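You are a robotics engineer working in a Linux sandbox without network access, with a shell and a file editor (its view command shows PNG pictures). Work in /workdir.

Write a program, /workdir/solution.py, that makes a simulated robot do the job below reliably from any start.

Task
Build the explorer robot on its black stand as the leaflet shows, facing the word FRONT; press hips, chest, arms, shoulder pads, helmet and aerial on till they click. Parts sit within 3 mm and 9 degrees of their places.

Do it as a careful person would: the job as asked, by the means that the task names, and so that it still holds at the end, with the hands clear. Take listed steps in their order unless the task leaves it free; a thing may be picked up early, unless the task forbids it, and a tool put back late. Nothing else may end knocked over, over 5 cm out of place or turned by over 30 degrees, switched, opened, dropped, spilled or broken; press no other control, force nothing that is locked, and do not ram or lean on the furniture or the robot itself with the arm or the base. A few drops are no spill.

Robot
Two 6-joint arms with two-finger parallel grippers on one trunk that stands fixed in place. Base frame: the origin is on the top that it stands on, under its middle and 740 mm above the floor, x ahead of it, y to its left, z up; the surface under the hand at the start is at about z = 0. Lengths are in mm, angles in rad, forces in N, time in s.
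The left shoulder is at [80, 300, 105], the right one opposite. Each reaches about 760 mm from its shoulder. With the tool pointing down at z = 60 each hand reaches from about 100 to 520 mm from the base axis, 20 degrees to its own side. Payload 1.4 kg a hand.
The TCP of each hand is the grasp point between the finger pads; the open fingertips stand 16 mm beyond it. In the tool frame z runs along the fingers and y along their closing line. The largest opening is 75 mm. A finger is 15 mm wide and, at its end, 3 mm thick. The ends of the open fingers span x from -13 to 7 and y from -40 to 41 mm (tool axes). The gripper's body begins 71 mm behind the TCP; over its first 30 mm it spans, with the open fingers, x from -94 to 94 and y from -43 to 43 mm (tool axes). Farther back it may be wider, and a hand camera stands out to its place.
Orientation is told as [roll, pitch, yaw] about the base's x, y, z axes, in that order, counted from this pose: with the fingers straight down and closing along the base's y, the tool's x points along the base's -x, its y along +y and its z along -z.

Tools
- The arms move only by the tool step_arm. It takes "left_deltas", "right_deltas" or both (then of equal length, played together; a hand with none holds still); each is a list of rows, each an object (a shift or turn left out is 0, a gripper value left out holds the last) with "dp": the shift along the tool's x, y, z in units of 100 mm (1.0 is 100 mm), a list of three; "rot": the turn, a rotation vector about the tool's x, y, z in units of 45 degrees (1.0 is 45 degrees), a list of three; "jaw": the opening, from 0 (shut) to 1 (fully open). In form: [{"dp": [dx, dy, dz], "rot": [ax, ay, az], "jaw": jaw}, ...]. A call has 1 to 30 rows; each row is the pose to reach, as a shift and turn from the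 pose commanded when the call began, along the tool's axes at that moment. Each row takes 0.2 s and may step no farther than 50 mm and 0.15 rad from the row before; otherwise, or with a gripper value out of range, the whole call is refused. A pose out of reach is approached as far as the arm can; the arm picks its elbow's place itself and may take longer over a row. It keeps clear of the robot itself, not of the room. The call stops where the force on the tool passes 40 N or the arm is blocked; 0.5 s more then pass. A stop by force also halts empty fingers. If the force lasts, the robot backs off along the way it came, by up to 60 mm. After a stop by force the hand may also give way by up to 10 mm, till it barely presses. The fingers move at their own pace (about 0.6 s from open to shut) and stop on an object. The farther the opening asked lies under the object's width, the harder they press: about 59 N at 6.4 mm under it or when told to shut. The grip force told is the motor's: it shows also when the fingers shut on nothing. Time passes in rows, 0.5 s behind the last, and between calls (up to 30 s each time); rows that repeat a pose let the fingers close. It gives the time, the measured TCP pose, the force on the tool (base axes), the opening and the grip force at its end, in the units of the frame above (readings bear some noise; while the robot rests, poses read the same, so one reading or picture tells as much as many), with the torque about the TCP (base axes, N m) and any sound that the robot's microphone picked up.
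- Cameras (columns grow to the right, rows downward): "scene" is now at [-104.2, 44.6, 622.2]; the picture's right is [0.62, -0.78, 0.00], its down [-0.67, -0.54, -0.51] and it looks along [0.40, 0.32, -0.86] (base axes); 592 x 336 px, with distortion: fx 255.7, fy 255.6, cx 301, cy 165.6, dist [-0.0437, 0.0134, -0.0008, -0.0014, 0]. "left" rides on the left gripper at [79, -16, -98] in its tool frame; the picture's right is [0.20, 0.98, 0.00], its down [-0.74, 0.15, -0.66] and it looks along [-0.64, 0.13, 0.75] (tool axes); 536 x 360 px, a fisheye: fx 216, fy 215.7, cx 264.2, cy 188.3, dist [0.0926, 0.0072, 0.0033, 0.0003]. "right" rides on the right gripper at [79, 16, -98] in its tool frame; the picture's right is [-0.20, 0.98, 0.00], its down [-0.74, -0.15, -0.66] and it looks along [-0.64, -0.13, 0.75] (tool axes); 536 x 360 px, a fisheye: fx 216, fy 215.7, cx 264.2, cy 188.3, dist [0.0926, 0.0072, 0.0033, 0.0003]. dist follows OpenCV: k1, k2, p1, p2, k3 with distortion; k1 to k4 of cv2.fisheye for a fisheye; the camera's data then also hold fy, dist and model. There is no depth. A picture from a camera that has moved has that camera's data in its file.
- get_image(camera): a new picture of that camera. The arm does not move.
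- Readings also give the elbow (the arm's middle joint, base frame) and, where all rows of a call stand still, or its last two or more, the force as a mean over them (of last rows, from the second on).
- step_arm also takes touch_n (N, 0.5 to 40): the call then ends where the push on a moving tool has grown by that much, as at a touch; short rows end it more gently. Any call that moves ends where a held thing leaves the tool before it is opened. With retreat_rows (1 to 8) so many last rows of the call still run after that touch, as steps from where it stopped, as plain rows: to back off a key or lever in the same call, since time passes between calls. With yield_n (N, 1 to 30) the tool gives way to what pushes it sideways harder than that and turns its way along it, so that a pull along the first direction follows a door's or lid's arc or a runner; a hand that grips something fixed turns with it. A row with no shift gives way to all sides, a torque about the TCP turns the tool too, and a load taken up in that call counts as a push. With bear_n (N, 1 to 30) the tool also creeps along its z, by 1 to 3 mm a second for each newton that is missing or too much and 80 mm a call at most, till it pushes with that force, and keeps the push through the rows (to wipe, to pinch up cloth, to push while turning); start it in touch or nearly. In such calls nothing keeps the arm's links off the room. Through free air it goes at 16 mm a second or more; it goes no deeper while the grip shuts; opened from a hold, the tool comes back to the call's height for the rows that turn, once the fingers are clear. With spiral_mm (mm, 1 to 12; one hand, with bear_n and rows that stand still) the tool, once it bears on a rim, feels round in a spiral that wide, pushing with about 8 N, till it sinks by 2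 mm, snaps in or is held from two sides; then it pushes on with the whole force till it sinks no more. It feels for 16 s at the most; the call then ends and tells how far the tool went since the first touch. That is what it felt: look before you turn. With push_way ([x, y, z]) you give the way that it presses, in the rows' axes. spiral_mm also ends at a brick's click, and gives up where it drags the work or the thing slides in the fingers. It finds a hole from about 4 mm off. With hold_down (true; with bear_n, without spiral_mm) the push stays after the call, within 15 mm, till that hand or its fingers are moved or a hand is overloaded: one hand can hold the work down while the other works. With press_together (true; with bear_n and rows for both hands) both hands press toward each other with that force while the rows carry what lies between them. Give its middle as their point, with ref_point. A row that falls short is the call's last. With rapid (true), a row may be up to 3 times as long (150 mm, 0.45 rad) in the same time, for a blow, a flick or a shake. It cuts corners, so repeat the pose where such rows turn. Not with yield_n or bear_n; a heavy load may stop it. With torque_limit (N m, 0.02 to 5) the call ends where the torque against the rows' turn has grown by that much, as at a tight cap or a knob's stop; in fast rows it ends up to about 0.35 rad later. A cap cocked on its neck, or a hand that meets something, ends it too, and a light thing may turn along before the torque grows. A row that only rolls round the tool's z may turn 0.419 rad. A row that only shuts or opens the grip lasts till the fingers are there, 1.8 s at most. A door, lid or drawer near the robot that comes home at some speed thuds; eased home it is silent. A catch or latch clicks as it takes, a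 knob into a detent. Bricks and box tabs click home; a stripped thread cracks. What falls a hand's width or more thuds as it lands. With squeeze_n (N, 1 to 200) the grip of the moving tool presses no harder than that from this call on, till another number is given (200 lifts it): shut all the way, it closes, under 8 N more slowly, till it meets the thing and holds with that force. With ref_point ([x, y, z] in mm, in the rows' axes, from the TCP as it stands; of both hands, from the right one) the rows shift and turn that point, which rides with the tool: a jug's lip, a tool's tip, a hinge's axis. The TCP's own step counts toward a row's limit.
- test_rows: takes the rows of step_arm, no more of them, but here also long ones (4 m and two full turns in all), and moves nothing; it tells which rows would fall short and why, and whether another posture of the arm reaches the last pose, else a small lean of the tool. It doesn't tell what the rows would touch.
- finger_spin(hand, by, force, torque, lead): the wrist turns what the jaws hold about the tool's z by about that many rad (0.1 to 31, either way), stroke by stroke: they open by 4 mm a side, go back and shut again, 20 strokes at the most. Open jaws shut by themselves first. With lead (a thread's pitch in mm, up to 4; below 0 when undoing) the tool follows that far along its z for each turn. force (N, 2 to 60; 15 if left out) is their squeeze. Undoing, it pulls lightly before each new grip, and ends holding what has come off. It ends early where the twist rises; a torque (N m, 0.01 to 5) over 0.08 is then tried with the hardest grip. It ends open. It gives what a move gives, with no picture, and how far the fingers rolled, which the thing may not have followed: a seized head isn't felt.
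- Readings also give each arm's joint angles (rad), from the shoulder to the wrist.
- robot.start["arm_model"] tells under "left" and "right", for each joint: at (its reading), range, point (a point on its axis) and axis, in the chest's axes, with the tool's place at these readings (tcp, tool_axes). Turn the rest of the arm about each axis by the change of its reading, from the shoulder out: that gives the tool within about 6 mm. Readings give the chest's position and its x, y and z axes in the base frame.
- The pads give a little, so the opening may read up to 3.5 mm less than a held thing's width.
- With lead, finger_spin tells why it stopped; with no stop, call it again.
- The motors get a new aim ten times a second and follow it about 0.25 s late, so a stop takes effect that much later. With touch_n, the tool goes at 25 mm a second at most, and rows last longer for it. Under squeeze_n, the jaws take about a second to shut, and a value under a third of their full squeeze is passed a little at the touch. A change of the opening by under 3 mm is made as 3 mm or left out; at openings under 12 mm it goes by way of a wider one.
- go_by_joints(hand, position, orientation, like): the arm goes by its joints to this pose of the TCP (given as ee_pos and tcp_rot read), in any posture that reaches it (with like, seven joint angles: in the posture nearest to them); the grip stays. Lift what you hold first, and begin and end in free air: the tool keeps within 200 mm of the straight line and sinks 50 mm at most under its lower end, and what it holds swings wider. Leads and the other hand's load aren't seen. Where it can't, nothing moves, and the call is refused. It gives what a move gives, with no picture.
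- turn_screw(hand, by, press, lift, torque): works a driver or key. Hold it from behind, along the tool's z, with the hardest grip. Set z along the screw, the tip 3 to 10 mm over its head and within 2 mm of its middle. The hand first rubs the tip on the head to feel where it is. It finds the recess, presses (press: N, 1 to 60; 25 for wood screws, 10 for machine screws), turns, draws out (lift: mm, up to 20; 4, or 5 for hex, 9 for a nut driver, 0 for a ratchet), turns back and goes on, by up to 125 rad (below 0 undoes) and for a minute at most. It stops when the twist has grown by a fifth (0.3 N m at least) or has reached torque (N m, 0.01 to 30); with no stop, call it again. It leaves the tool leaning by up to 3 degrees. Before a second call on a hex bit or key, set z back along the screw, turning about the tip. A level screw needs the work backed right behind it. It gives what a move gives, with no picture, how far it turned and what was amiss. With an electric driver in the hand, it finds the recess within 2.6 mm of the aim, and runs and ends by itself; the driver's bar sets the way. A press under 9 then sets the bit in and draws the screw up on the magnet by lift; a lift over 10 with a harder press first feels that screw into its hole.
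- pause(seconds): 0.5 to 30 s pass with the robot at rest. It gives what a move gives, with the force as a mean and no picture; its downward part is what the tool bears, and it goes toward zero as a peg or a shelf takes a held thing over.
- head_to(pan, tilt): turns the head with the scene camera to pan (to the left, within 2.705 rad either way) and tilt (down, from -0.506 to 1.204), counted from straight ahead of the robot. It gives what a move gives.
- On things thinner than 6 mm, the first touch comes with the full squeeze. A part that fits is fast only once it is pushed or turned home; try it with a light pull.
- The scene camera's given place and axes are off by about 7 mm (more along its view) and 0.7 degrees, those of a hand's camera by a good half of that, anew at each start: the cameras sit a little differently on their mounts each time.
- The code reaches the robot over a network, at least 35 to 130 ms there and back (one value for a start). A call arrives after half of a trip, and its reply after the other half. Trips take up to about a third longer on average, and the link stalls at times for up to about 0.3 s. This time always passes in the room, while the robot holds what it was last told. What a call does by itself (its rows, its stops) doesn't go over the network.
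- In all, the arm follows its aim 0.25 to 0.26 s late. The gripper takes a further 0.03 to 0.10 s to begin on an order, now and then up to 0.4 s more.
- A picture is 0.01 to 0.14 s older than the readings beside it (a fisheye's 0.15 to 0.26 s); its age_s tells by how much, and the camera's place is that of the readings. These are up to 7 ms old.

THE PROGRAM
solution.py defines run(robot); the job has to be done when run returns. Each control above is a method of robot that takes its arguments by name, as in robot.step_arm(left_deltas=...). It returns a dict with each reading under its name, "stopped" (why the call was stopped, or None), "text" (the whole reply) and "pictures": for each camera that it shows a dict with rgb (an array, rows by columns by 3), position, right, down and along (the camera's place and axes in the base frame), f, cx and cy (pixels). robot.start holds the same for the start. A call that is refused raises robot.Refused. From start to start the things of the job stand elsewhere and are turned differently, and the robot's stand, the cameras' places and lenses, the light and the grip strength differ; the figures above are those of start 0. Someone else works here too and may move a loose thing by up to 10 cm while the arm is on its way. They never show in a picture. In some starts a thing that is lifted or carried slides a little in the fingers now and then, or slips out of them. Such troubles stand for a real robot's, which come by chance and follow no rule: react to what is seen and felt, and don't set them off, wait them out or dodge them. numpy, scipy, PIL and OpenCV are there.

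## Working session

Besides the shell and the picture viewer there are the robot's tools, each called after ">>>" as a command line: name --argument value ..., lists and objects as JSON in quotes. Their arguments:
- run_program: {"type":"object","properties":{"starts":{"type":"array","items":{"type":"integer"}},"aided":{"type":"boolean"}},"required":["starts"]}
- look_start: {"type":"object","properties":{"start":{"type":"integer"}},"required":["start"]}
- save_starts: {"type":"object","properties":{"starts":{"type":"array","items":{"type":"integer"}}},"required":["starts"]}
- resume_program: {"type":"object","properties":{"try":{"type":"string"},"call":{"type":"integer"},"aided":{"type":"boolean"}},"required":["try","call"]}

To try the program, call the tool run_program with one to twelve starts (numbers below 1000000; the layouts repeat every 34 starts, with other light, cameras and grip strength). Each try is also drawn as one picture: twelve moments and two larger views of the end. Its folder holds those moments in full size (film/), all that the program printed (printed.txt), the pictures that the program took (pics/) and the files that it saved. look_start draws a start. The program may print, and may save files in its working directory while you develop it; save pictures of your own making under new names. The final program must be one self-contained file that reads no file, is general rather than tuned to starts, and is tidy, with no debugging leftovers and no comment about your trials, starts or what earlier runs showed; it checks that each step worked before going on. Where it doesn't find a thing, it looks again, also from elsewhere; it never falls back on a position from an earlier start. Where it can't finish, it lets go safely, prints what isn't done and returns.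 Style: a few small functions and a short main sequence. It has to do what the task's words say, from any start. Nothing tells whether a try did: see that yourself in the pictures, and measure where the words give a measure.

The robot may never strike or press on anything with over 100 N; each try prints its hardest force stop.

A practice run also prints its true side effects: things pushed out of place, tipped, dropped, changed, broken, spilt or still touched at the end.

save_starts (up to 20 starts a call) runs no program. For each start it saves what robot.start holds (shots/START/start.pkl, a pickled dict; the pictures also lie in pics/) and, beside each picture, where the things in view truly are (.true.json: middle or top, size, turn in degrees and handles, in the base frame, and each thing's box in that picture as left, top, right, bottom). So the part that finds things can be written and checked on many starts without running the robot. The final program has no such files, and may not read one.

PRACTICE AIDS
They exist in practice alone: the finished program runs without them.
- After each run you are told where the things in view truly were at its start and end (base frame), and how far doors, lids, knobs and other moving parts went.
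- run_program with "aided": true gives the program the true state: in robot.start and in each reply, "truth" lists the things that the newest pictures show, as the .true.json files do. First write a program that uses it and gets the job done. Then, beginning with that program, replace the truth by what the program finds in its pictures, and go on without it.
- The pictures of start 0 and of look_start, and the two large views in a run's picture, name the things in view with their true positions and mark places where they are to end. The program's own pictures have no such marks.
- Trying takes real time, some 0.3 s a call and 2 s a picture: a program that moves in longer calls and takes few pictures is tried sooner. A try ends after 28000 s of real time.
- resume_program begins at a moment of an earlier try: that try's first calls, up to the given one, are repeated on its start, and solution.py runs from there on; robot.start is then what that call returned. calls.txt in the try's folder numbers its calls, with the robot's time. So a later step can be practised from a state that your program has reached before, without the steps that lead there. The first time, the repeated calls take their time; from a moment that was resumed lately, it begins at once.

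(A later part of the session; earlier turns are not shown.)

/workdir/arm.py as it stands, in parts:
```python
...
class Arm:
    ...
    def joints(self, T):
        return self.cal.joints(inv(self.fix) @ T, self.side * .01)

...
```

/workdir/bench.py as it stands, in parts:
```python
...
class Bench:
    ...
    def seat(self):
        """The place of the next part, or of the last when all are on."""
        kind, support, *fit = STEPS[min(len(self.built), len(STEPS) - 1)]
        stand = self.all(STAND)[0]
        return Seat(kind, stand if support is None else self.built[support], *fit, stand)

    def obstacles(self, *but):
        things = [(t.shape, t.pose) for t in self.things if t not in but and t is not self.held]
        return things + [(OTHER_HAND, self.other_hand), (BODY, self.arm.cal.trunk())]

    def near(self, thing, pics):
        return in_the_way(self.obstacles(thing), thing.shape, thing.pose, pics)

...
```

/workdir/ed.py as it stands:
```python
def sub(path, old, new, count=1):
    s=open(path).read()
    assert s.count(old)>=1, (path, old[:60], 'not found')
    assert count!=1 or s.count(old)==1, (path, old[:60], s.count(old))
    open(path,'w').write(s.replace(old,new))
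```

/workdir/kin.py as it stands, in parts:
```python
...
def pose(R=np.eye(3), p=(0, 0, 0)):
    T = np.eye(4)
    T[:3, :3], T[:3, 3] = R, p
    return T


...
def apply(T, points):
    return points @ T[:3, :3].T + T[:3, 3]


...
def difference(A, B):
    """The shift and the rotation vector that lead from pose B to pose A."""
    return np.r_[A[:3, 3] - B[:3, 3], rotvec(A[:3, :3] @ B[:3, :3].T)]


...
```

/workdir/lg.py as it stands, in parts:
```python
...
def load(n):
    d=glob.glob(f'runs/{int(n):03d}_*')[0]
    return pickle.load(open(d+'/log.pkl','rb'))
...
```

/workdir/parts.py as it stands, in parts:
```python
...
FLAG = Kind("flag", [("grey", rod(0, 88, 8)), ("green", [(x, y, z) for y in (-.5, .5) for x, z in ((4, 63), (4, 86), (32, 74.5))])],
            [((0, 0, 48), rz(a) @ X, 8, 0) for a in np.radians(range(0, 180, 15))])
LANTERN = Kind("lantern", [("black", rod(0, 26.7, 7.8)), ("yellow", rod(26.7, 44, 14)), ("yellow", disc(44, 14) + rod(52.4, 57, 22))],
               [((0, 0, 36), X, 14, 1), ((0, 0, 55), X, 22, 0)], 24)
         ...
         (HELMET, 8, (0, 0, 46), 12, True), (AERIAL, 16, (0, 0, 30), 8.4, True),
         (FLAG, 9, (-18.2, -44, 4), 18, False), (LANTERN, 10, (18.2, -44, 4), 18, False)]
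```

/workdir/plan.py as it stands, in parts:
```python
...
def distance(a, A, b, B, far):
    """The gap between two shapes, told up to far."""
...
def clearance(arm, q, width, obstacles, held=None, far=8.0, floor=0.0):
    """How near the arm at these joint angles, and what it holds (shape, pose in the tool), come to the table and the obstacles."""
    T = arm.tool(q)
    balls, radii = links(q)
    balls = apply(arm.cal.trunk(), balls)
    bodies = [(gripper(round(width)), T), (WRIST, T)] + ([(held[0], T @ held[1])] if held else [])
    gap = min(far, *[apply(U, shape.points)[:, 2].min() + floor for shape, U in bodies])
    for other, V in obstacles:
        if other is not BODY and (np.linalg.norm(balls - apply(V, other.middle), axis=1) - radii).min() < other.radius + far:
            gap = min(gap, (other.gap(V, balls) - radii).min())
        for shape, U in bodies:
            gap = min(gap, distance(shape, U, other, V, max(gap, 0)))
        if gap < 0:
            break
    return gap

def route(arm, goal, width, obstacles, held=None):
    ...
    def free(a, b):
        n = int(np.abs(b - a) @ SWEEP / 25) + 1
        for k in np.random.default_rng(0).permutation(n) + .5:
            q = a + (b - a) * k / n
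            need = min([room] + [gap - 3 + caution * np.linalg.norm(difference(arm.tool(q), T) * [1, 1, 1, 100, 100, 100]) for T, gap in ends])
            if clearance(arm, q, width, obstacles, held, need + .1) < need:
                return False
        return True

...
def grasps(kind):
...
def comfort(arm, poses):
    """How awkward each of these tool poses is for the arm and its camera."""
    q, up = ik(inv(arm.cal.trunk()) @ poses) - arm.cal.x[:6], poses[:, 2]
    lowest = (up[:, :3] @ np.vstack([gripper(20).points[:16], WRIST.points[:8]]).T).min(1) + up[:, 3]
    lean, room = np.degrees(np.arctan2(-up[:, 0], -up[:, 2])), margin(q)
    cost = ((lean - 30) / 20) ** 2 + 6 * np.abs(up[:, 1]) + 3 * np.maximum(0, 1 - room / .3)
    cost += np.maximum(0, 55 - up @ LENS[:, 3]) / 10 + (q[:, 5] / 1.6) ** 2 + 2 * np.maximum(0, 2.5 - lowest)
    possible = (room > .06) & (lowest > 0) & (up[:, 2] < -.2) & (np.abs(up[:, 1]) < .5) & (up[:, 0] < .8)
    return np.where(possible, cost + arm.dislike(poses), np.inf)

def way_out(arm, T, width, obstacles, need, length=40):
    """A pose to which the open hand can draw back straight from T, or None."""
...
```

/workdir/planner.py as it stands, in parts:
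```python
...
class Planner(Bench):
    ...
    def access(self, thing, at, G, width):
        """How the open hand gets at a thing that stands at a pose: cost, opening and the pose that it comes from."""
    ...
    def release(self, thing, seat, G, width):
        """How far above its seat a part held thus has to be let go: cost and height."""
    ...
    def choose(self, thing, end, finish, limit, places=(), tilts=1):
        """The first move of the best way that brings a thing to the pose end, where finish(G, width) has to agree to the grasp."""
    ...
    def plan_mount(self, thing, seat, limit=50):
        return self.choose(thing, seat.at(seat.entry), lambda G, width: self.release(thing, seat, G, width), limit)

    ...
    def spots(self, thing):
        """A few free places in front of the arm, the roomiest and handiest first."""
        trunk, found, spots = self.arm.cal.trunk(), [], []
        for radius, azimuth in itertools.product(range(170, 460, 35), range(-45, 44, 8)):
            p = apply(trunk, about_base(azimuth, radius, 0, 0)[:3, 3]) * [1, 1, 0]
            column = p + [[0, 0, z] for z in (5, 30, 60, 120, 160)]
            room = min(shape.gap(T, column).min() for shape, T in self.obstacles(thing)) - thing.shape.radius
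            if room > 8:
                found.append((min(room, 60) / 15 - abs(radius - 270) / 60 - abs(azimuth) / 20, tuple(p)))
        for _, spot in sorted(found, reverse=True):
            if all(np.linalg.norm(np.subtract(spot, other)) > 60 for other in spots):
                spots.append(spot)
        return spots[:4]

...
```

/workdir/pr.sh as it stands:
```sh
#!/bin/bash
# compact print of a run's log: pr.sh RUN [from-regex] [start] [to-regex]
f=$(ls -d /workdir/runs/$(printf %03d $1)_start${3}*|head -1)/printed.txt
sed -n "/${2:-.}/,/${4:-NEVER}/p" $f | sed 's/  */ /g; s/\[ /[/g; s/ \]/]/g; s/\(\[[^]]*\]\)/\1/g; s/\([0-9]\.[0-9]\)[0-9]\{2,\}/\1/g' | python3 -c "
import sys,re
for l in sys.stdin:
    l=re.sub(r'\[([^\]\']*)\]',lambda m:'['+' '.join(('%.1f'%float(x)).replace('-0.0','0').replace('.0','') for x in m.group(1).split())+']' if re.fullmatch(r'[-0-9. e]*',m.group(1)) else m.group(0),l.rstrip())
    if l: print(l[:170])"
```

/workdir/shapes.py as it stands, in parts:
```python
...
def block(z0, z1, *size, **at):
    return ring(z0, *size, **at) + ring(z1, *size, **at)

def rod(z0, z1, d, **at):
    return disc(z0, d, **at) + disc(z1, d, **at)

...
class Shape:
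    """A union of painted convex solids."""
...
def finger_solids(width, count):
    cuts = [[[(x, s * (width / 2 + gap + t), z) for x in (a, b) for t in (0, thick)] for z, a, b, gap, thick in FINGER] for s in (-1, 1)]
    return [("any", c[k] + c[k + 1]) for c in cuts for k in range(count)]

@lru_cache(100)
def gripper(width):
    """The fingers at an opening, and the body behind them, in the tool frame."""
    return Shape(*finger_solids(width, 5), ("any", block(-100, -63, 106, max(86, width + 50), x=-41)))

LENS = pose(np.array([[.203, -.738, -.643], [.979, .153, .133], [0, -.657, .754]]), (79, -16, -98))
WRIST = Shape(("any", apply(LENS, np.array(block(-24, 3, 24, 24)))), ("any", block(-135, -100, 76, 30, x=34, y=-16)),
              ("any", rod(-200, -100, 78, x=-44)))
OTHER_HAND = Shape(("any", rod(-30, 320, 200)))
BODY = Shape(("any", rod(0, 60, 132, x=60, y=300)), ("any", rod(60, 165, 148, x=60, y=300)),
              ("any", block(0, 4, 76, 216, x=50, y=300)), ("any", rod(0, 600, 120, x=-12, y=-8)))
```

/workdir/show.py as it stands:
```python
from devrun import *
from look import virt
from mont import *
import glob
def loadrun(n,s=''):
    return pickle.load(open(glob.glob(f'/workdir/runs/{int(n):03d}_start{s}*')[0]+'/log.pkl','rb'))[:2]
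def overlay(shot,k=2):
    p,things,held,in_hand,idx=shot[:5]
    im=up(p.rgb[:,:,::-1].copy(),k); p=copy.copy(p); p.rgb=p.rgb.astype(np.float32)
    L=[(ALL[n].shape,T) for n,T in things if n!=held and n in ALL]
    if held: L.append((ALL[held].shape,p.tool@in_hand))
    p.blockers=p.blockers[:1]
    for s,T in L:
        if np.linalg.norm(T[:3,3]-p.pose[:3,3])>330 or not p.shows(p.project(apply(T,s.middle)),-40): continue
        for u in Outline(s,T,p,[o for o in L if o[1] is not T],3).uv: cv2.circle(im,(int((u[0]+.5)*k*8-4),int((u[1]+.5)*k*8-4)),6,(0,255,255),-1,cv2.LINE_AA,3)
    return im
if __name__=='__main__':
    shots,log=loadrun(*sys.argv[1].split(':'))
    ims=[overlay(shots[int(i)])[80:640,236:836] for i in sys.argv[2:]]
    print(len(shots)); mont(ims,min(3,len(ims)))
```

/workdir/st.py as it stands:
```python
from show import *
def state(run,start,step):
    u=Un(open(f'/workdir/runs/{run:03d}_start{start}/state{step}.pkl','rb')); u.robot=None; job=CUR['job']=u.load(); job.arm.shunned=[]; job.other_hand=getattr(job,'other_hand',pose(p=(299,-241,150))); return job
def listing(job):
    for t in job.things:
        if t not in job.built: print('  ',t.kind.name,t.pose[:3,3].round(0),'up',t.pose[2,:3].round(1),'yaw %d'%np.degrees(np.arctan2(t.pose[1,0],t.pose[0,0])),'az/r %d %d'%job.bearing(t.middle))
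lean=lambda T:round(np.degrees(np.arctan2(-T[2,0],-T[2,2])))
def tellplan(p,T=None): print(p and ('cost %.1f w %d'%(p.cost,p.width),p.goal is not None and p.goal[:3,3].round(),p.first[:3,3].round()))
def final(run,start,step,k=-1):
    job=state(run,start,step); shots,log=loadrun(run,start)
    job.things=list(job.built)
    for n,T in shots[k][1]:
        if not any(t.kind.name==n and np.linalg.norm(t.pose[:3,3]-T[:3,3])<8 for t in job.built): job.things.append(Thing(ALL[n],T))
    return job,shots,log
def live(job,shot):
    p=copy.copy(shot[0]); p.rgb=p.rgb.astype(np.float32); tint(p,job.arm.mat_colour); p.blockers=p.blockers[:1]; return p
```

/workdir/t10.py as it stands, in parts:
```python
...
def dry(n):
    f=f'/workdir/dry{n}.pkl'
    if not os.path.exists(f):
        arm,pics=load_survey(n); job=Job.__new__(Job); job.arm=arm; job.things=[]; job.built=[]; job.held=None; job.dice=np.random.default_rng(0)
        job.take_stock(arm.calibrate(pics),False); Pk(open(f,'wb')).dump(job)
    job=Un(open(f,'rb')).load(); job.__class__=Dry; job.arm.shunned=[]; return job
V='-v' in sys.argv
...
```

```bash
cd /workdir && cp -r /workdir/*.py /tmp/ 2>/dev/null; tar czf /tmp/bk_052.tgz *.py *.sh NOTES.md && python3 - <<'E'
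from ed import sub
sub('shapes.py','''@lru_cache(100)
def gripper(width):
    """The fingers at an opening, and the body behind them, in the tool frame."""
    return Shape(*finger_solids(width, 5), ("any", block(-100, -63, 106, max(86, width + 50), x=-41)))
''','''@lru_cache(200)
def gripper(width, spare=0):
    """The fingers at an opening, and the body behind them with room to spare round it, in the tool frame."""
    return Shape(*finger_solids(width, 5), ("any", block(-100, spare - 63, 106 + 2 * spare, max(86, width + 50) + 2 * spare, x=-41)))

def wrist(spare):
    """The camera, its bracket and the hand's motor."""
    return Shape(("any", apply(LENS, np.array(block(-24 - spare, 3 + spare, 24 + 2 * spare, 24 + 2 * spare)))),
                 ("any", block(-135 - spare, spare - 100, 76 + 2 * spare, 30 + 2 * spare, x=34, y=-16)), ("any", rod(-200, -100, 78 + 2 * spare, x=-44)))
''')
sub('shapes.py','''WRIST = Shape(("any", apply(LENS, np.array(block(-24, 3, 24, 24)))), ("any", block(-135, -100, 76, 30, x=34, y=-16)),
              ("any", rod(-200, -100, 78, x=-44)))
OTHER_HAND = Shape(("any", rod(-30, 320, 200)))''','''SPARE = 6  # how much farther than the fingers the rest of the arm keeps from things
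WRIST, WIDE_WRIST = wrist(0), wrist(SPARE)
OTHER_HAND = Shape(("any", block(-30, 320, 260, 130, 30, x=-25)))''')
sub('plan.py','''    bodies = [(gripper(round(width)), T), (WRIST, T)] + ([(held[0], T @ held[1])] if held else [])
    gap = min(far, *[apply(U, shape.points)[:, 2].min() + floor for shape, U in bodies])
    for other, V in obstacles:
        if other is not BODY and (np.linalg.norm(balls - apply(V, other.middle), axis=1) - radii).min() < other.radius + far:
            gap = min(gap, (other.gap(V, balls) - radii).min())
        for shape, U in bodies:
''','''    bodies = [(gripper(round(width), SPARE), T)] + ([(held[0], T @ held[1])] if held else [])
    gap = min(far, *[apply(U, shape.points)[:, 2].min() + floor for shape, U in bodies + [(WRIST, T)]])
    for other, V in obstacles:
        if other is not BODY and (np.linalg.norm(balls - apply(V, other.middle), axis=1) - radii - SPARE).min() < other.radius + far:
            gap = min(gap, (other.gap(V, balls) - radii - SPARE).min())
        for shape, U in bodies + [(WIDE_WRIST, T)]:
''')
sub('plan.py','''        n = int(np.abs(b - a) @ SWEEP / 25) + 1
''','''        n = int(np.abs(b - a) @ SWEEP / 12.5) + 1
''')
sub('plan.py','''            if clearance(arm, q, width, obstacles, held, need + .1) < need:
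''','''            if (need < room or k % 2 < 1) and clearance(arm, q, width, obstacles, held, need + .1) < need:
''')
sub('plan.py','''+ 3 * np.maximum(0, 1 - room / .3)
''','''+ 3 * np.maximum(0, 1 - room / .3) + 6 * np.maximum(0, q[:, 2] - 2.4)
''')
sub('planner.py','min(room, 60) / 15','min(room, 90) / 15')
sub('t10.py',"job.__class__=Dry; job.arm.shunned=[]","job.__class__=Dry; job.other_hand=pose(p=(299,-241,126)); job.arm.shunned=[]")
E
sed -n 1,30p ed.py; (timeout 550 python3 t10.py 0 1 2 3 > /tmp/d0.txt &) ; timeout 550 python3 t10.py 4 5 6 7 > /tmp/d1.txt; sleep 20; cat /tmp/d0.txt /tmp/d1.txt | cut -c1-120
```

```text
def sub(path, old, new, count=1):
    s=open(path).read()
    assert s.count(old)>=1, (path, old[:60], 'not found')
    assert count!=1 or s.count(old)==1, (path, old[:60], s.count(old))
    open(path,'w').write(s.replace(old,new))
start 0
   6 move chest [280. 501.] up [0. 0. 1.] cost 0.8 w 38 lean 32 32
   6 drag helmet r 724 cost 12.0 tilt -0.43 w 32 tip z 20
   6 move helmet [372. 399.] up [0. 0. 1.] cost 0.9 w 32 lean 36 36
   6 drag aerial r 700 cost 5.6 tilt -0.58 w 5 tip z 21
   6 move aerial [349. 314.] up [0. 0. 1.] cost 2.4 w 16 lean 36 36
   10 move left arm [384. 558.] up [0. 0. 1.] cost 3.3 w 18 lean 20 20
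   10 left arm cost 8.3 w 18 lean 44 at [24.  0. 68.] rel 0 yaw 42
   11 move shoulder pad [364. 558.] up [0. 0. 1.] cost 10.4 w 28 lean -8 -8
   12 move shoulder pad [284. 490.] up [0. 0. 1.] cost 2.6 w 20 lean 16 16
   17 aerial cost 15.3 w 47.8 lean 40 at [-0. -5. 31.] rel 0 yaw -48
  FAIL 18 Trouble('the flag cannot be brought to its place')
  t 42
start 1
   1 boot cost 8.2 w 28 lean 16 at [ 0. -1. 18.] rel 52 yaw -44
   6 move hips [307. 535.] up [0. 0. 1.] cost 0.8 w 31.6 lean 32 32
   6 move right arm [444. 413.] up [0. 0. 1.] cost 0.2 w 18 lean 40 40
   6 drag helmet r 722 cost 12.7 tilt 0.55 w 24 tip z 28
   6 move helmet [313. 392.] up [0. 0. 1.] cost 2.2 w 32 lean 32 32
   6 drag aerial r 688 cost 6.5 tilt -0.58 w 4 tip z 20
   6 move aerial [302. 115.] up [0. 0. 1.] cost 13.2 w 47.8 lean 40 40
   10 move left arm [353. 550.] up [0. 0. 1.] cost 0.6 w 18 lean 28 28
   11 move shoulder pad [423. 490.] up [0. 0. 1.] cost 7.3 w 20 lean 4 4
   12 move shoulder pad [280. 513.] up [0. 0. 1.] cost 8.6 w 20 lean -8 -8
   16 move helmet [361. 459.] up [0. 0. 1.] cost 0.2 w 32 lean 24 24
   17 aerial cost 9.6 w 16 lean 48 at [ 6. -0. 20.] rel 0 yaw 46
  FAIL 18 Trouble('the flag cannot be brought to its place')
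  t 42
start 2
   7 drag helmet r 589 cost 5.1 tilt 0.00 w 36 tip z 11
   7 move helmet [382. 453.] up [0. 0. 1.] cost -0.2 w 32 lean 32 32
   9 drag aerial r 702 cost 1.8 tilt 0.38 w 5 tip z 14
   9 move aerial [310. 310.] up [0. 0. 1.] cost 1.5 w 16 lean 32 32
   10 move left arm [348. 125.] up [0. 0. 1.] cost 3.7 w 18 lean 16 16
   12 shoulder pad cost 8.3 w 28 lean 40 at [ 2. -0. 18.] rel 0 yaw 43
   17 aerial cost 10.2 w 16 lean 48 at [ 6. -0. 20.] rel 0 yaw 43
  FAIL 18 Trouble('the flag cannot be brought to its place')
  t 37
start 3
   6 move aerial [255. 482.] up [0. 0. 1.] cost 12.2 w 16 lean 44 44
   7 drag helmet r 660 cost 3.0 tilt -0.00 w 36 tip z 8
   7 move helmet [304. 161.] up [0. 0. 1.] cost 0.2 w 32 lean 32 32
   10 move left arm [417. 468.] up [0. 0. 1.] cost 2.7 w 35 lean 12 12
   12 shoulder pad cost 10.1 w 28 lean 40 at [ 5. -0. 18.] rel 0 yaw 47
   17 aerial cost 9.7 w 16 lean 48 at [ 6. -0. 20.] rel 0 yaw 47
  FAIL 18 Trouble('the flag cannot be brought to its place')
  t 37
start 4
   6 drag chest r 625 cost 12.5 tilt -0.14 w 54 tip z 16
   6 drag helmet r 661 cost 7.7 tilt 0.27 w 29 tip z 19
   6 move helmet [302. 525.] up [0. 0. 1.] cost 1.1 w 32 lean 28 28
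   6 drag aerial r 697 cost 3.2 tilt 0.38 w 5 tip z 14
   6 move aerial [379. 402.] up [0. 0. 1.] cost 1.0 w 16 lean 32 32
   9 move right arm [281. 377.] up [0. 0. 1.] cost 1.7 w 18 lean 44 44
   10 move left arm [290. 403.] up [0. 0. 1.] cost 1.1 w 35 lean 28 28
   12 move shoulder pad [260. 298.] up [0. 0. 1.] cost 8.2 w 20 lean 40 40
   17 aerial cost 8.7 w 16 lean 44 at [ 6. -0. 20.] rel 0 yaw 47
  FAIL 18 Trouble('the flag cannot be brought to its place')
  t 47
start 5
   1 boot cost 10.2 w 28 lean 16 at [ 0. -2. 18.] rel 52 yaw -47
   9 drag helmet r 690 cost 5.7 tilt -0.00 w 36 tip z 11
   9 move helmet [354. 455.] up [0. 0. 1.] cost 0.4 w 32 lean 32 32
   9 move right arm [320. 291.] up [0. 0. 1.] cost 5.9 w 18 lean 56 56
   9 drag aerial r 707 cost 1.9 tilt 0.00 w 4 tip z 14
   9 move aerial [249. 491.] up [0. 0. 1.] cost 1.5 w 16 lean 32 32
   10 move left arm [337. 312.] up [0. 0. 1.] cost 0.7 w 35 lean 28 28
   10 left arm cost 9.0 w 18 lean 52 at [25.  0. 67.] rel 0 yaw 43
   12 move shoulder pad [236. 370.] up [0. 0. 1.] cost 18.9 w 20 lean -28 -28
   12 shoulder pad cost 10.3 w 28 lean 48 at [ 6. -0. 17.] rel 0 yaw 43
   17 aerial cost 11.2 w 16 lean 52 at [ 6. -0. 19.] rel 0 yaw 43
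  FAIL 18 Trouble('the flag cannot be brought to its place')
  t 36
start 6
   6 move helmet [323. 538.] up [0. 0. 1.] cost 4.6 w 32 lean 40 40
   9 drag aerial r 698 cost 3.7 tilt -0.00 w 4 tip z 17
   9 move aerial [461. 435.] up [0. 0. 1.] cost 8.6 w 16 lean 48 48
   10 move left arm [350. 381.] up [0. 0. 1.] cost 2.3 w 18 lean 20 20
   17 aerial cost 8.3 w 16 lean 44 at [ 6. -0. 20.] rel 0 yaw 44
  FAIL 18 Trouble('the flag cannot be brought to its place')
  t 37
start 7
   6 drag aerial r 625 cost 6.7 tilt 0.00 w 6 tip z 14
   6 move aerial [330. 390.] up [0. 0. 1.] cost 12.4 w 47.8 lean 36 36
   7 drag helmet r 640 cost 4.4 tilt -0.00 w 37 tip z 8
   7 move helmet [357. 497.] up [0. 0. 1.] cost 0.1 w 32 lean 32 32
   10 move left arm [452. 410.] up [0. 0. 1.] cost 1.2 w 35 lean 28 28
   10 left arm cost 8.4 w 18 lean 44 at [24.  0. 68.] rel 0 yaw 44
   12 move shoulder pad [497. 441.] up [0. 0. 1.] cost 2.0 w 20 lean 28 28
   13 backpack cost 8.2 w 59 lean 28 at [ 0.  5. 19.] rel 4 yaw -46
   17 aerial cost 9.8 w 16 lean 48 at [ 6. -0. 20.] rel 0 yaw 44
  FAIL 18 Trouble('the flag cannot be brought to its place')
  t 42
```

```bash
cd /workdir && cat > t86.py <<'E'
from st import *
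job=state(52,13,18); listing(job); t=job.all(FLAG)[0]; seat=job.seat(); arm=job.arm
print(job.plan_mount(t,seat,50) is not None, job.choose(t,t.pose,lambda G,w:(0,0),30) is not None)
H=grasps(FLAG); G=np.array([g.G for g in H]); c0=comfort(arm,t.pose@G); c1=comfort(arm,seat.at(seat.entry)@G)
print(np.sort(c0)[:5],np.sort(c1)[:5],np.sort(c0+c1)[:10], (c0+c1<50).sum())
for k in np.argsort(c0+c1)[:12]:
    print(round(c0[k]+c1[k],1),lean(t.pose@G[k]),H[k].fits,job.access(t,t.pose,G[k],8) is not None,job.release(t,seat,G[k],8))
job.other_hand=pose(p=(299,-841,126)); print(job.plan_mount(t,seat,50) is not None)
E
python3 t86.py
```

```text
   stand [427. 243.   0.] up [ 0. -0.  1.] yaw -133 az/r -7 359
   leaflet [619.  79.  -0.] up [-0. -0.  1.] yaw -126 az/r -21 590
   rack [225. -52.  -0.] up [-0.  0.  1.] yaw 45 az/r -65 374
   flag [249. -74.   4.] up [-0.1  0.   1. ] yaw -134 az/r -66 410
   lantern [202. -30.   4.] up [0. 0. 1.] yaw -139 az/r -67 344
False True
[0.342 0.342 0.342 0.351 0.352] [0.01 0.01 0.01 0.01 0.01] [0.625 0.629 0.632 0.65  0.654 0.658 0.662 0.667 0.671 0.707] 255
0.6 29 False False (np.float64(2.739913585364307), 4)
0.6 29 False False (np.float64(1.005790499170054), 0)
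0.6 29 False False (0.0, 0)
0.6 33 False False (np.float64(1.3368893466480145), 0)
0.7 33 False False (0.0, 0)
0.7 33 False False (0.0, 0)
0.7 30 False False (np.float64(3.207431878502449), 8)
0.7 30 False False (np.float64(4.232962866746448), 0)
0.7 30 False False (np.float64(2.674293661603123), 0)
0.7 34 False False (np.float64(2.9397251865518124), 4)
0.7 34 False False (np.float64(2.6732866560772166), 0)
0.7 32 False False (0.0, 0)
False
```

```bash
cd /workdir && cat >> t86.py <<'E'
ok=[k for k in np.argsort(c0+c1)[:255] if H[k].fits]; print(len(ok))
for k in np.argsort(c0+c1)[:255:25]:
    g=H[k]; near = lambda shape: distance(shape, g.G, FLAG.shape, np.eye(4), 5); print(lean(t.pose@G[k]),g.G[:3,3].round(),near(gripper(9)),near(gripper(18)),near(WRIST))
E
python3 t86.py | tail -12; mkdir -p /tmp/b47 && tar xzf /tmp/bk_047.tgz -C /tmp/b47 && diff /tmp/b47/plan.py plan.py; diff /tmp/b47/parts.py parts.py; diff /tmp/b47/shapes.py shapes.py | head -30
```

```text
9
29 [ 0. -1. 51.] -3.9695771946130884 -4.913666731302179 5
37 [ 1. -5. 54.] -1.4403206505845008 -1.682577640726219 5
23 [ 1. -1. 51.] -5.160991366809983 -4.642017091942773 5
43 [ 5. -5. 57.] -2.078159800375044 -2.6802794296565313 5
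47 [ 1. -1. 50.] -5.250828906775877 -4.682223144061327 5
50 [ 4. -7. 56.] -3.022478931572155 -3.375402175801179 5
18 [ 2. -3. 59.] -0.9594563291043166 -3.1283716009605094 5
54 [ 5. -8. 55.] -2.9592857071628185 -3.3670172596561265 5
55 [ 8. -5. 55.] -2.8235991439473143 -3.5500263790513493 5
59 [-2. -7. 52.] -0.4111099149688293 0.05002208203083569 5
63 [ 9. -5. 54.] -3.43349364905389 -2.68349364905389 5
20,21c20,21
<     bodies = [(gripper(round(width)), T), (WRIST, T)] + ([(held[0], T @ held[1])] if held else [])
<     gap = min(far, *[apply(U, shape.points)[:, 2].min() + floor for shape, U in bodies])
---
>     bodies = [(gripper(round(width), SPARE), T)] + ([(held[0], T @ held[1])] if held else [])
>     gap = min(far, *[apply(U, shape.points)[:, 2].min() + floor for shape, U in bodies + [(WRIST, T)]])
23,25c23,25
<         if other is not BODY and (np.linalg.norm(balls - apply(V, other.middle), axis=1) - radii).min() < other.radius + far:
<             gap = min(gap, (other.gap(V, balls) - radii).min())
<         for shape, U in bodies:
---
>         if other is not BODY and (np.linalg.norm(balls - apply(V, other.middle), axis=1) - radii - SPARE).min() < other.radius + far:
>             gap = min(gap, (other.gap(V, balls) - radii - SPARE).min())
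>         for shape, U in bodies + [(WIDE_WRIST, T)]:
36c36
<         n = int(np.abs(b - a) @ SWEEP / 25) + 1
---
>         n = int(np.abs(b - a) @ SWEEP / 12.5) + 1
39,40c39,40
<             need = min([20] + [gap - 3 + caution * np.linalg.norm(difference(arm.tool(q), T) * [1, 1, 1, 100, 100, 100]) for T, gap in ends])
<             if clearance(arm, q, width, obstacles, held, need + .1) < need:
---
>             need = min([room] + [gap - 3 + caution * np.linalg.norm(difference(arm.tool(q), T) * [1, 1, 1, 100, 100, 100]) for T, gap in ends])
>             if (need < room or k % 2 < 1) and clearance(arm, q, width, obstacles, held, need + .1) < need:
46c46
<     for caution, attempt in itertools.product((.15, .05), range(90)):
---
>     for (room, caution), attempt in itertools.product(((20, .15), (11, .05)), range(100)):
49c49
<         if attempt >= 7 and attempt % 2:
---
>         if attempt >= 7 and attempt % 3 == 0:
51c51
<         elif attempt >= 7:
---
>         elif attempt >= 7 and attempt % 3 == 1:
52a53,54
>         elif attempt >= 7:
>             way[1:2] = (beside := about(arm.q, .08)), raised(beside, height)
90c92
<     cost = ((lean - 30) / 20) ** 2 + 6 * np.abs(up[:, 1]) + 3 * np.maximum(0, 1 - room / .3) + 3 * np.maximum(0, 2 - q[:, 2] / .4)
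---
>     cost = ((lean - 30) / 20) ** 2 + 6 * np.abs(up[:, 1]) + 3 * np.maximum(0, 1 - room / .3) + 6 * np.maximum(0, q[:, 2] - 2.4)
92c94
<     possible = (room > .06) & (q[:, 2] > .41) & (lowest > 0) & (up[:, 2] < -.2) & (np.abs(up[:, 1]) < .5) & (up[:, 0] < .8)
---
>     possible = (room > .06) & (lowest > 0) & (up[:, 2] < -.2) & (np.abs(up[:, 1]) < .5) & (up[:, 0] < .8)
101c103
<         if all(margin(q) > .04 and q[2] > .33 and clearance(arm, q, width, obstacles, far=need + .1, floor=2) > need for q in path):
---
>         if all(margin(q) > .04 and clearance(arm, q, width, obstacles, far=need + .1, floor=2) > need for q in path):
97,100c97,105
< @lru_cache(100)
< def gripper(width):
<     """The fingers at an opening, and the body behind them, in the tool frame."""
<     return Shape(*finger_solids(width, 5), ("any", block(-100, -63, 106, max(86, width + 50), x=-41)))
---
> @lru_cache(200)
> def gripper(width, spare=0):
>     """The fingers at an opening, and the body behind them with room to spare round it, in the tool frame."""
>     return Shape(*finger_solids(width, 5), ("any", block(-100, spare - 63, 106 + 2 * spare, max(86, width + 50) + 2 * spare, x=-41)))
> 
> def wrist(spare):
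>     """The camera, its bracket and the hand's motor."""
>     return Shape(("any", apply(LENS, np.array(block(-24 - spare, 3 + spare, 24 + 2 * spare, 24 + 2 * spare)))),
>                  ("any", block(-135 - spare, spare - 100, 76 + 2 * spare, 30 + 2 * spare, x=34, y=-16)), ("any", rod(-200, -100, 78 + 2 * spare, x=-44)))
103,104c108,110
< WRIST = Shape(("any", apply(LENS, np.array(block(-24, 3, 24, 24)))), ("any", block(-135, -100, 76, 30, x=34, y=-16)),
<               ("any", rod(-200, -100, 78, x=-44)))
---
> SPARE = 6  # how much farther than the fingers the rest of the arm keeps from things
> WRIST, WIDE_WRIST = wrist(0), wrist(SPARE)
> OTHER_HAND = Shape(("any", block(-30, 320, 260, 130, 30, x=-25)))
```

```bash
cd /workdir && ./pr.sh 40 "^18 flag" 11 "^19" | head -12; python3 - <<'E'
from st import *
import glob
for run,start in ((51,0),(33,1),(33,3),(40,5),(52,9),(51,10),(40,11),(52,12),(52,13),(52,14)):
    job=state(run,start,0); t=job.all(FLAG)[0]; s=job.all(STAND)[0]; print(start,t.pose[:3,3].round(),np.degrees(difference(t.pose,s.pose)[3:]).round(),end=' | ')
E
python3 - <<'E'
import json
for n in range(8):
    print([(t['name'],t['centre'],t['yaw'],t['size']) for t in json.load(open(f'/workdir/runs/007_start{n}/truth.json')) if t['name']=='flag'])
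E
```

```text
18 flag (call 546) wall 1093 cpu 191
 plan 4.8 w 8 lean 27.22
 seen flag 0.07 [0.1 0.4 0 0.7 0.1 1.5]
 gripped -1.3 share 0.16 in hand [1.1 0.3 4.6 0.6 0.1 2.1]
 S 0.21 0.39 [-0.1 0.1 -1] at [1.5 -1.3 18.6] rot [-0.9 -0.1 -0.1]
 S 0.22 0.38 [0 0 -0.2] at [2.8 -2.7 4.3] rot [-0.7 -0.5 0.1]
 engaged [1.1 -0.4 -7.6] [1.8 -0.3 -17.2] [-1.8 -0.2 0.7]
 S 0.14 0.33 [0 -0.2 0] at [1 -1 -17.4] rot [-3.1 -2.8 0]
 down [0.1 -1.2 2.3] [2.8 -0.3 1.4] rot [-0.4 -0.2 0.1]
 mounted 0.15 [0 0 -1.4 0.1 0.1 -0.5]
19 lantern (call 564) wall 1129 cpu 198
0 [231. -67.   4.] [ 2. -3. -1.] | 1 [247. -62.   4.] [ 1. -3. -1.] | 3 [260. -68.   4.] [ 0. -3. -1.] | 5 [232. -66.   4.] [ 2. -3. -2.] | 9 [246. -71.   4.] [ 2. -3. -1.] | 10 [247. -65.   4.] [ 2. -2. -2.] | 11 [255. -69.   4.] [ 2. -2. -2.] | 12 [241. -78.   4.] [ 2. -3. -0.] | 13 [249. -75.   4.] [ 2. -3. -1.] | 14 [241. -73.   4.] [ 1. -3. -1.] | [('flag', [236.0, -78.0, 47.0], -135.0, [36.0, 8.0, 88.0])]
[('flag', [236.0, -78.0, 47.0], -135.0, [36.0, 8.0, 88.0])]
[('flag', [236.0, -78.0, 47.0], -135.0, [36.0, 8.0, 88.0])]
[('flag', [236.0, -78.0, 47.0], -135.0, [36.0, 8.0, 88.0])]
[('flag', [236.0, -78.0, 47.0], -135.0, [36.0, 8.0, 88.0])]
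[('flag', [236.0, -78.0, 47.0], -135.0, [36.0, 8.0, 88.0])]
[('flag', [236.0, -78.0, 47.0], -135.0, [36.0, 8.0, 88.0])]
[('flag', [236.0, -78.0, 47.0], -135.0, [36.0, 8.0, 88.0])]
```

```bash
cd /workdir && python3 - <<'E'
from ed import sub
sub('parts.py','[((0, 0, 48), rz(a) @ X, 8, 0) for a in np.radians(range(0, 180, 15))])','[((0, 0, z), rz(a) @ X, 8, 0) for z in (30, 38, 46) for a in np.radians(range(0, 180, 15))])')
E
cat > t86.py <<'E'
from st import *
for run,start in ((52,13),(52,14),(40,11)):
    job=state(run,start,18); arm=job.arm
    for kind in (FLAG,LANTERN):
        t=job.all(kind)[0]; seat=job.seat(); t0=time.time(); p=job.plan_mount(t,seat,50); T=seat.at()@p.last
        print(kind.name,'cost %.1f'%p.cost,p.first[:3,3].round(),p.first[:3,1].round(1),lean(t.pose@p.first),lean(T),p.opening,p.ending,'%.1f s'%(time.time()-t0),'self',[round(distance(gripper(w),p.first,kind.shape,np.eye(4),9),1) for w in (p.width+1,p.width+10,p.opening)],
          'at seat',[round(clearance(arm,arm.joints(T),w,job.obstacles(t),far=20),1) for w in (p.width,p.width+8)])
        t.pose=seat.at(); job.built.append(t)
E
python3 t86.py
```

```text
flag cost 11.7 [-2. -9. 44.] [-1.   0.3  0. ] 55 56 24 0 1.4 s self [np.float64(0.6), np.float64(3.0), np.float64(3.1)] at seat [np.float64(9.5), np.float64(9.5)]
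lantern cost -0.3 [-1. -1. 58.] [-0.9  0.5  0. ] 29 28 48 0 0.1 s self [np.float64(0.9), np.float64(5.4), 9] at seat [np.float64(8.6), np.float64(7.8)]
flag cost 14.6 [-2. -9. 44.] [-1.   0.3  0. ] 56 56 18 0 0.4 s self [np.float64(0.6), np.float64(3.0), np.float64(3.0)] at seat [np.float64(9.6), np.float64(9.6)]
lantern cost -0.3 [-0. -2. 58.] [-1.   0.3  0. ] 32 32 48 0 0.1 s self [np.float64(0.9), np.float64(5.4), 9] at seat [np.float64(9.6), np.float64(9.6)]
flag cost 14.6 [-2. -9. 44.] [-1.   0.3  0. ] 55 56 18 0 0.4 s self [np.float64(0.6), np.float64(3.0), np.float64(3.0)] at seat [np.float64(9.7), np.float64(9.7)]
lantern cost -0.4 [-0. -1. 58.] [-1.  0.  0.] 28 28 48 0 0.1 s self [np.float64(0.9), np.float64(5.4), 9] at seat [np.float64(9.0), np.float64(7.5)]
```

```bash
cd /workdir && python3 - <<'E'
from st import *
shots,log=loadrun(40,11)
for i,s in enumerate(shots):
    if s[2]=='flag' or (540<s[4]<566):
        p=s[0]; 
        if s[2]=='flag':
            G=inv(s[3]); print(i,s[4],G[:3,3].round(1),'y',G[:3,1].round(2),'z',G[:3,2].round(2),[round(distance(gripper(w),G,FLAG.shape,np.eye(4),9),1) for w in (9,18,34)])
        else: print(i,s[4],s[2])
E
```

```text
149 546 None
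150 548 None
151 551 None
152 555 [ 2.2 -0.4 55.4] y [-0.22 -0.98 -0.  ] z [-0.4   0.1  -0.91] [np.float64(-0.0), np.float64(3.9), 9]
153 557 [ 2.2 -0.5 55.3] y [-0.22 -0.98 -0.  ] z [-0.4   0.09 -0.91] [np.float64(-0.1), np.float64(3.9), 9]
154 560 [ 2.2 -0.5 55.3] y [-0.22 -0.98 -0.  ] z [-0.4   0.09 -0.91] [np.float64(-0.1), np.float64(3.9), 9]
155 564 None
```

```bash
cd /workdir && cat > t87.py <<'E'
from st import *
job=state(40,11,18); arm=job.arm; t=job.all(FLAG)[0]; seat=job.seat()
H=grasps(FLAG); G=np.array([g.G for g in H]); c0=comfort(arm,t.pose@G); c1=comfort(arm,seat.at(seat.entry)@G)
ks=[k for k in np.argsort(c0+c1) if abs(G[k][1,1])>.95 and c0[k]+c1[k]<30 and H[k].drawback<2][:400:20]
for k in ks:
    near = lambda shape: distance(shape, H[k].G, FLAG.shape, np.eye(4), 5)
    print(G[k][:3,3].round(),G[k][:3,1].round(2),G[k][:3,2].round(1),c0[k].round(1),c1[k].round(1),H[k].fits,np.round([near(gripper(9)),near(gripper(18))],1),job.access(t,t.pose,G[k],8) is not None,job.release(t,seat,G[k],8))
E
python3 t87.py
```

```text
[ 1. -0. 33.] [-0.26 -0.97  0.  ] [-0.4  0.1 -0.9] 1.4 0.2 False [-0.8  1.8] False None
[ 3. -1. 46.] [-0.26 -0.97  0.  ] [-0.3  0.1 -0.9] 1.7 1.1 True [0.2 3. ] False None
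[ 5. -1. 52.] [-0.26 -0.97  0.  ] [-0.6  0.2 -0.8] 4.2 0.4 False [-2.5  2. ] False None
[ 1.  0. 41.] [-0.26  0.97  0.  ] [-0.2 -0.1 -1. ] 7.7 8.1 False [-3.4  1.1] False None
```

```bash
cd /workdir && cat > t87.py <<'E'
from st import *
job=state(40,11,18); arm=job.arm; t=job.all(FLAG)[0]; seat=job.seat()
shots,log=loadrun(40,11); G=inv(shots[152][3]); G[2,3]=50.8
for name,T in (('pick',t.pose@G),('entry',seat.at(seat.entry)@G),('seat',seat.at()@G),('above',seat.at(seat.entry+20)@G)):
    q=arm.joints(T); print(name,q,comfort(arm,T[None]))
    for o in job.things:
        if o is not t:
            d=[distance(s,T,o.shape,o.pose,30) for s in (gripper(16),gripper(16,6),WRIST,WIDE_WRIST)]
            if min(d)<20: print('    ',o.kind.name,np.round(d,1))
    print('   other',clearance(arm,q,16,job.obstacles()[-2:],far=50))
print(way_out(arm,t.pose@G,24,job.obstacles(),1.4) is not None, [distance(gripper(w),G,FLAG.shape,np.eye(4),9) for w in (9,18,24,34)])
E
python3 t87.py
```

```text
pick [1.185 0.604 1.292 1.333 2.006 1.796] [2.262]
     rack [14.1 14.1 30.  30. ]
   other -15.928793475639964
entry [-0.019  0.26   1.276  1.249  1.763  0.551] [0.373]
     shoulder pad [16. 16. 30. 30.]
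     helmet [ 8.7  2.7 30.  30. ]
     right arm [17.2 17.2 30.  30. ]
     chest [17.7 17.7 30.  30. ]
     aerial [ 3.8 -2.5 25.2 19.7]
   other 50
seat [-0.019  0.242  1.373  1.171  1.763  0.551] [0.234]
     shoulder pad [30.  30.  24.7 18.7]
     shoulder pad [12. 12. 30. 30.]
     helmet [ 0.7 -8.3 25.4 19.4]
     right arm [12.9 12.9 30.  30. ]
     chest [13.2  8.5 30.  27.8]
     aerial [ 3.3 -2.7 17.8 11.8]
   other 50
above [-0.019  0.289  1.155  1.341  1.763  0.551] [1.295]
     shoulder pad [19. 19. 30. 30.]
     helmet [20.3 17.1 30.  30. ]
     aerial [10.8  8.4 30.  22.4]
   other 50
False [np.float64(-0.44638816274954024), np.float64(3.5006589019517866), np.float64(6.425855196120915), 9]
```

```bash
cd /workdir && python3 - <<'E'
from ed import sub
sub('parts.py','(FLAG, 9, (-18.2, -44, 4), 18, False), (LANTERN, 10, (18.2, -44, 4), 18, False)]','(LANTERN, 10, (18.2, -44, 4), 18, False), (FLAG, 9, (-18.2, -44, 4), 18, False)]')
sub('t86.py','(FLAG,LANTERN)','(LANTERN,FLAG)')
E
python3 t86.py | sed 's/np.float64//g'; python3 - <<'E'
from st import *
job=state(52,13,18); arm=job.arm; t=job.all(LANTERN)[0]; t.pose=job.seat().at(); job.built.append(t); t=job.all(FLAG)[0]; seat=job.seat()
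H=grasps(FLAG); G=np.array([g.G for g in H]); c0=comfort(arm,t.pose@G); c1=comfort(arm,seat.at(seat.entry)@G); n=0
for k in np.argsort(c0+c1+[g.drawback for g in H])[:700]:
    if H[k].fits:
        a=job.access(t,t.pose,G[k],8); r=job.release(t,seat,G[k],8); n+=1
        if n<25: print(G[k][:3,3].round(),G[k][:3,1].round(2),lean(t.pose@G[k]),c0[k].round(1),c1[k].round(1),H[k].drawback,a and a[0],r and np.round(r,1))
E
```

```text
lantern cost -0.3 [-1. -1. 58.] [-0.9  0.5  0. ] 29 28 48 0 0.1 s self [(0.9), (5.4), 9] at seat [(8.6), (7.8)]
flag cost 10.7 [-2. -9. 44.] [-1.   0.3  0. ] 55 56 34 0 1.3 s self [(0.6), (3.0), (4.8)] at seat [(9.5), (9.5)]
lantern cost -0.3 [-0. -2. 58.] [-1.   0.3  0. ] 32 32 48 0 0.1 s self [(0.9), (5.4), 9] at seat [(9.6), (9.6)]
flag cost 10.6 [-2. -9. 44.] [-1.   0.3  0. ] 56 56 34 0 0.3 s self [(0.6), (3.0), (4.8)] at seat [(9.6), (9.6)]
lantern cost -0.4 [-0. -1. 58.] [-1.  0.  0.] 28 28 48 0 0.1 s self [(0.9), (5.4), 9] at seat [(9.0), (7.5)]
flag cost 10.6 [-2. -9. 44.] [-1.   0.3  0. ] 55 56 34 0 0.2 s self [(0.6), (3.0), (4.8)] at seat [(9.7), (9.7)]
[ 1. -0. 41.] [-0.26 -0.97  0.  ] 23 1.4 0.3 0.0 None None
[ 1. -0. 49.] [-0.26 -0.97  0.  ] 27 1.7 0.2 0.0 None None
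[ 1. -0. 33.] [-0.26 -0.97  0.  ] 19 1.5 1.1 0.0 None None
[ 3. -1. 46.] [-0.26 -0.97  0.  ] 23 1.4 0.5 1.0 None None
[ 3. -1. 53.] [-0.26 -0.97  0.  ] 27 2.0 0.2 1.0 None None
[ 1. -0. 49.] [-0.26 -0.97  0.  ] 19 1.5 1.8 0.0 None None
[ 2. -1. 38.] [-0.26 -0.97  0.  ] 19 1.5 1.3 1.0 None None
[ 1. -0. 33.] [-0.26 -0.97  0.  ] 15 1.7 2.3 0.0 None None
[ 1. -0. 41.] [-0.26 -0.97  0.  ] 15 1.7 2.7 0.0 None None
[ 1. -0. 49.] [-0.26 -0.97  0.  ] 15 1.7 3.1 0.0 None None
[ 2. -0. 38.] [-0.26 -0.97  0.  ] 15 1.7 2.5 1.0 None None
[ 2. -0. 46.] [-0.26 -0.97  0.  ] 15 1.7 2.9 1.0 None None
[ 0. -0. 33.] [-0.26 -0.97  0.  ] 11 2.0 3.7 0.0 None None
[ 1. -0. 33.] [-0. -1.  0.] 19 4.1 1.7 0.0 None None
[ 1. -0. 41.] [-0. -1.  0.] 19 4.1 2.1 0.0 None None
[ 1. -0. 49.] [-0. -1.  0.] 19 4.1 2.5 0.0 None None
[ 1. -0. 33.] [-0. -1.  0.] 15 3.9 2.8 0.0 None None
[ 2. -0. 38.] [-0. -1.  0.] 19 4.1 1.9 1.0 None None
[ 1. -0. 41.] [-0. -1.  0.] 15 3.9 3.2 0.0 None None
[ 4. -1. 49.] [-0.26 -0.97  0.  ] 23 1.6 0.7 5.0 None None
[ 2. -0. 46.] [-0. -1.  0.] 19 4.1 2.3 1.0 None None
[ 2. -0. 54.] [-0. -1.  0.] 19 4.1 2.7 1.0 None None
[ 4. -1. 57.] [-0.26 -0.97  0.  ] 23 1.9 1.0 5.0 None None
[ 3. -1. 41.] [-0.26 -0.97  0.  ] 19 1.5 1.4 5.0 None None
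```

```bash
cd /workdir && python3 - <<'E'
from st import *
job=state(52,13,18); arm=job.arm; t=job.all(LANTERN)[0]; t.pose=job.seat().at(); job.built.append(t); t=job.all(FLAG)[0]; seat=job.seat()
H=grasps(FLAG); G=np.array([g.G for g in H]); c0=comfort(arm,t.pose@G); c1=comfort(arm,seat.at(seat.entry)@G); seen={}
for k in np.argsort(c0+c1+[g.drawback for g in H]):
    if c0[k]+c1[k]>25: break
    rel=round(np.degrees(np.arctan2(G[k][1,2],G[k][0,2]))); d=seen.setdefault(rel,[0,0,0,0,None])
    d[0]+=1
    if H[k].fits:
        d[1]+=1
        if d[4] is None or d[1]<12:
            a=job.access(t,t.pose,G[k],8); r=job.release(t,seat,G[k],8); d[2]+=bool(a); d[3]+=bool(r)
            if a and r and d[4] is None: d[4]=(G[k][:3,3].round(),round(np.degrees(np.arccos(-G[k][2,2]))),c0[k].round(1),c1[k].round(1),H[k].drawback,a[0],np.round(r,1))
for rel in sorted(seen): print(rel,seen[rel])
E
```

```text
-165 [15, 0, 0, 0, None]
75 [105, 8, 8, 8, (array([-2., -6., 34.]), 56, np.float64(4.8), np.float64(2.3), np.float64(1.0), 4, array([3.8, 0. ]))]
90 [113, 2, 2, 2, (array([  0., -10.,  36.]), 56, np.float64(4.8), np.float64(2.0), np.float64(5.0), 1, array([2.3, 0. ]))]
105 [115, 0, 0, 0, None]
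120 [116, 0, 0, 0, None]
135 [114, 0, 0, 0, None]
150 [113, 0, 0, 0, None]
165 [71, 18, 0, 0, None]
180 [14, 14, 0, 0, None]
```

```bash
cd /workdir && python3 - <<'E'
import cv2,numpy as np,glob
fs=[glob.glob(f'shots/{n}/pics/*right.png')[0] for n in (0,11,15,18)]
ims=[cv2.imread(f) for f in fs]
cv2.imwrite('v/a.png',np.vstack([np.hstack(ims[:2]),np.hstack(ims[2:])]))
E
```

```text
(no output)
```

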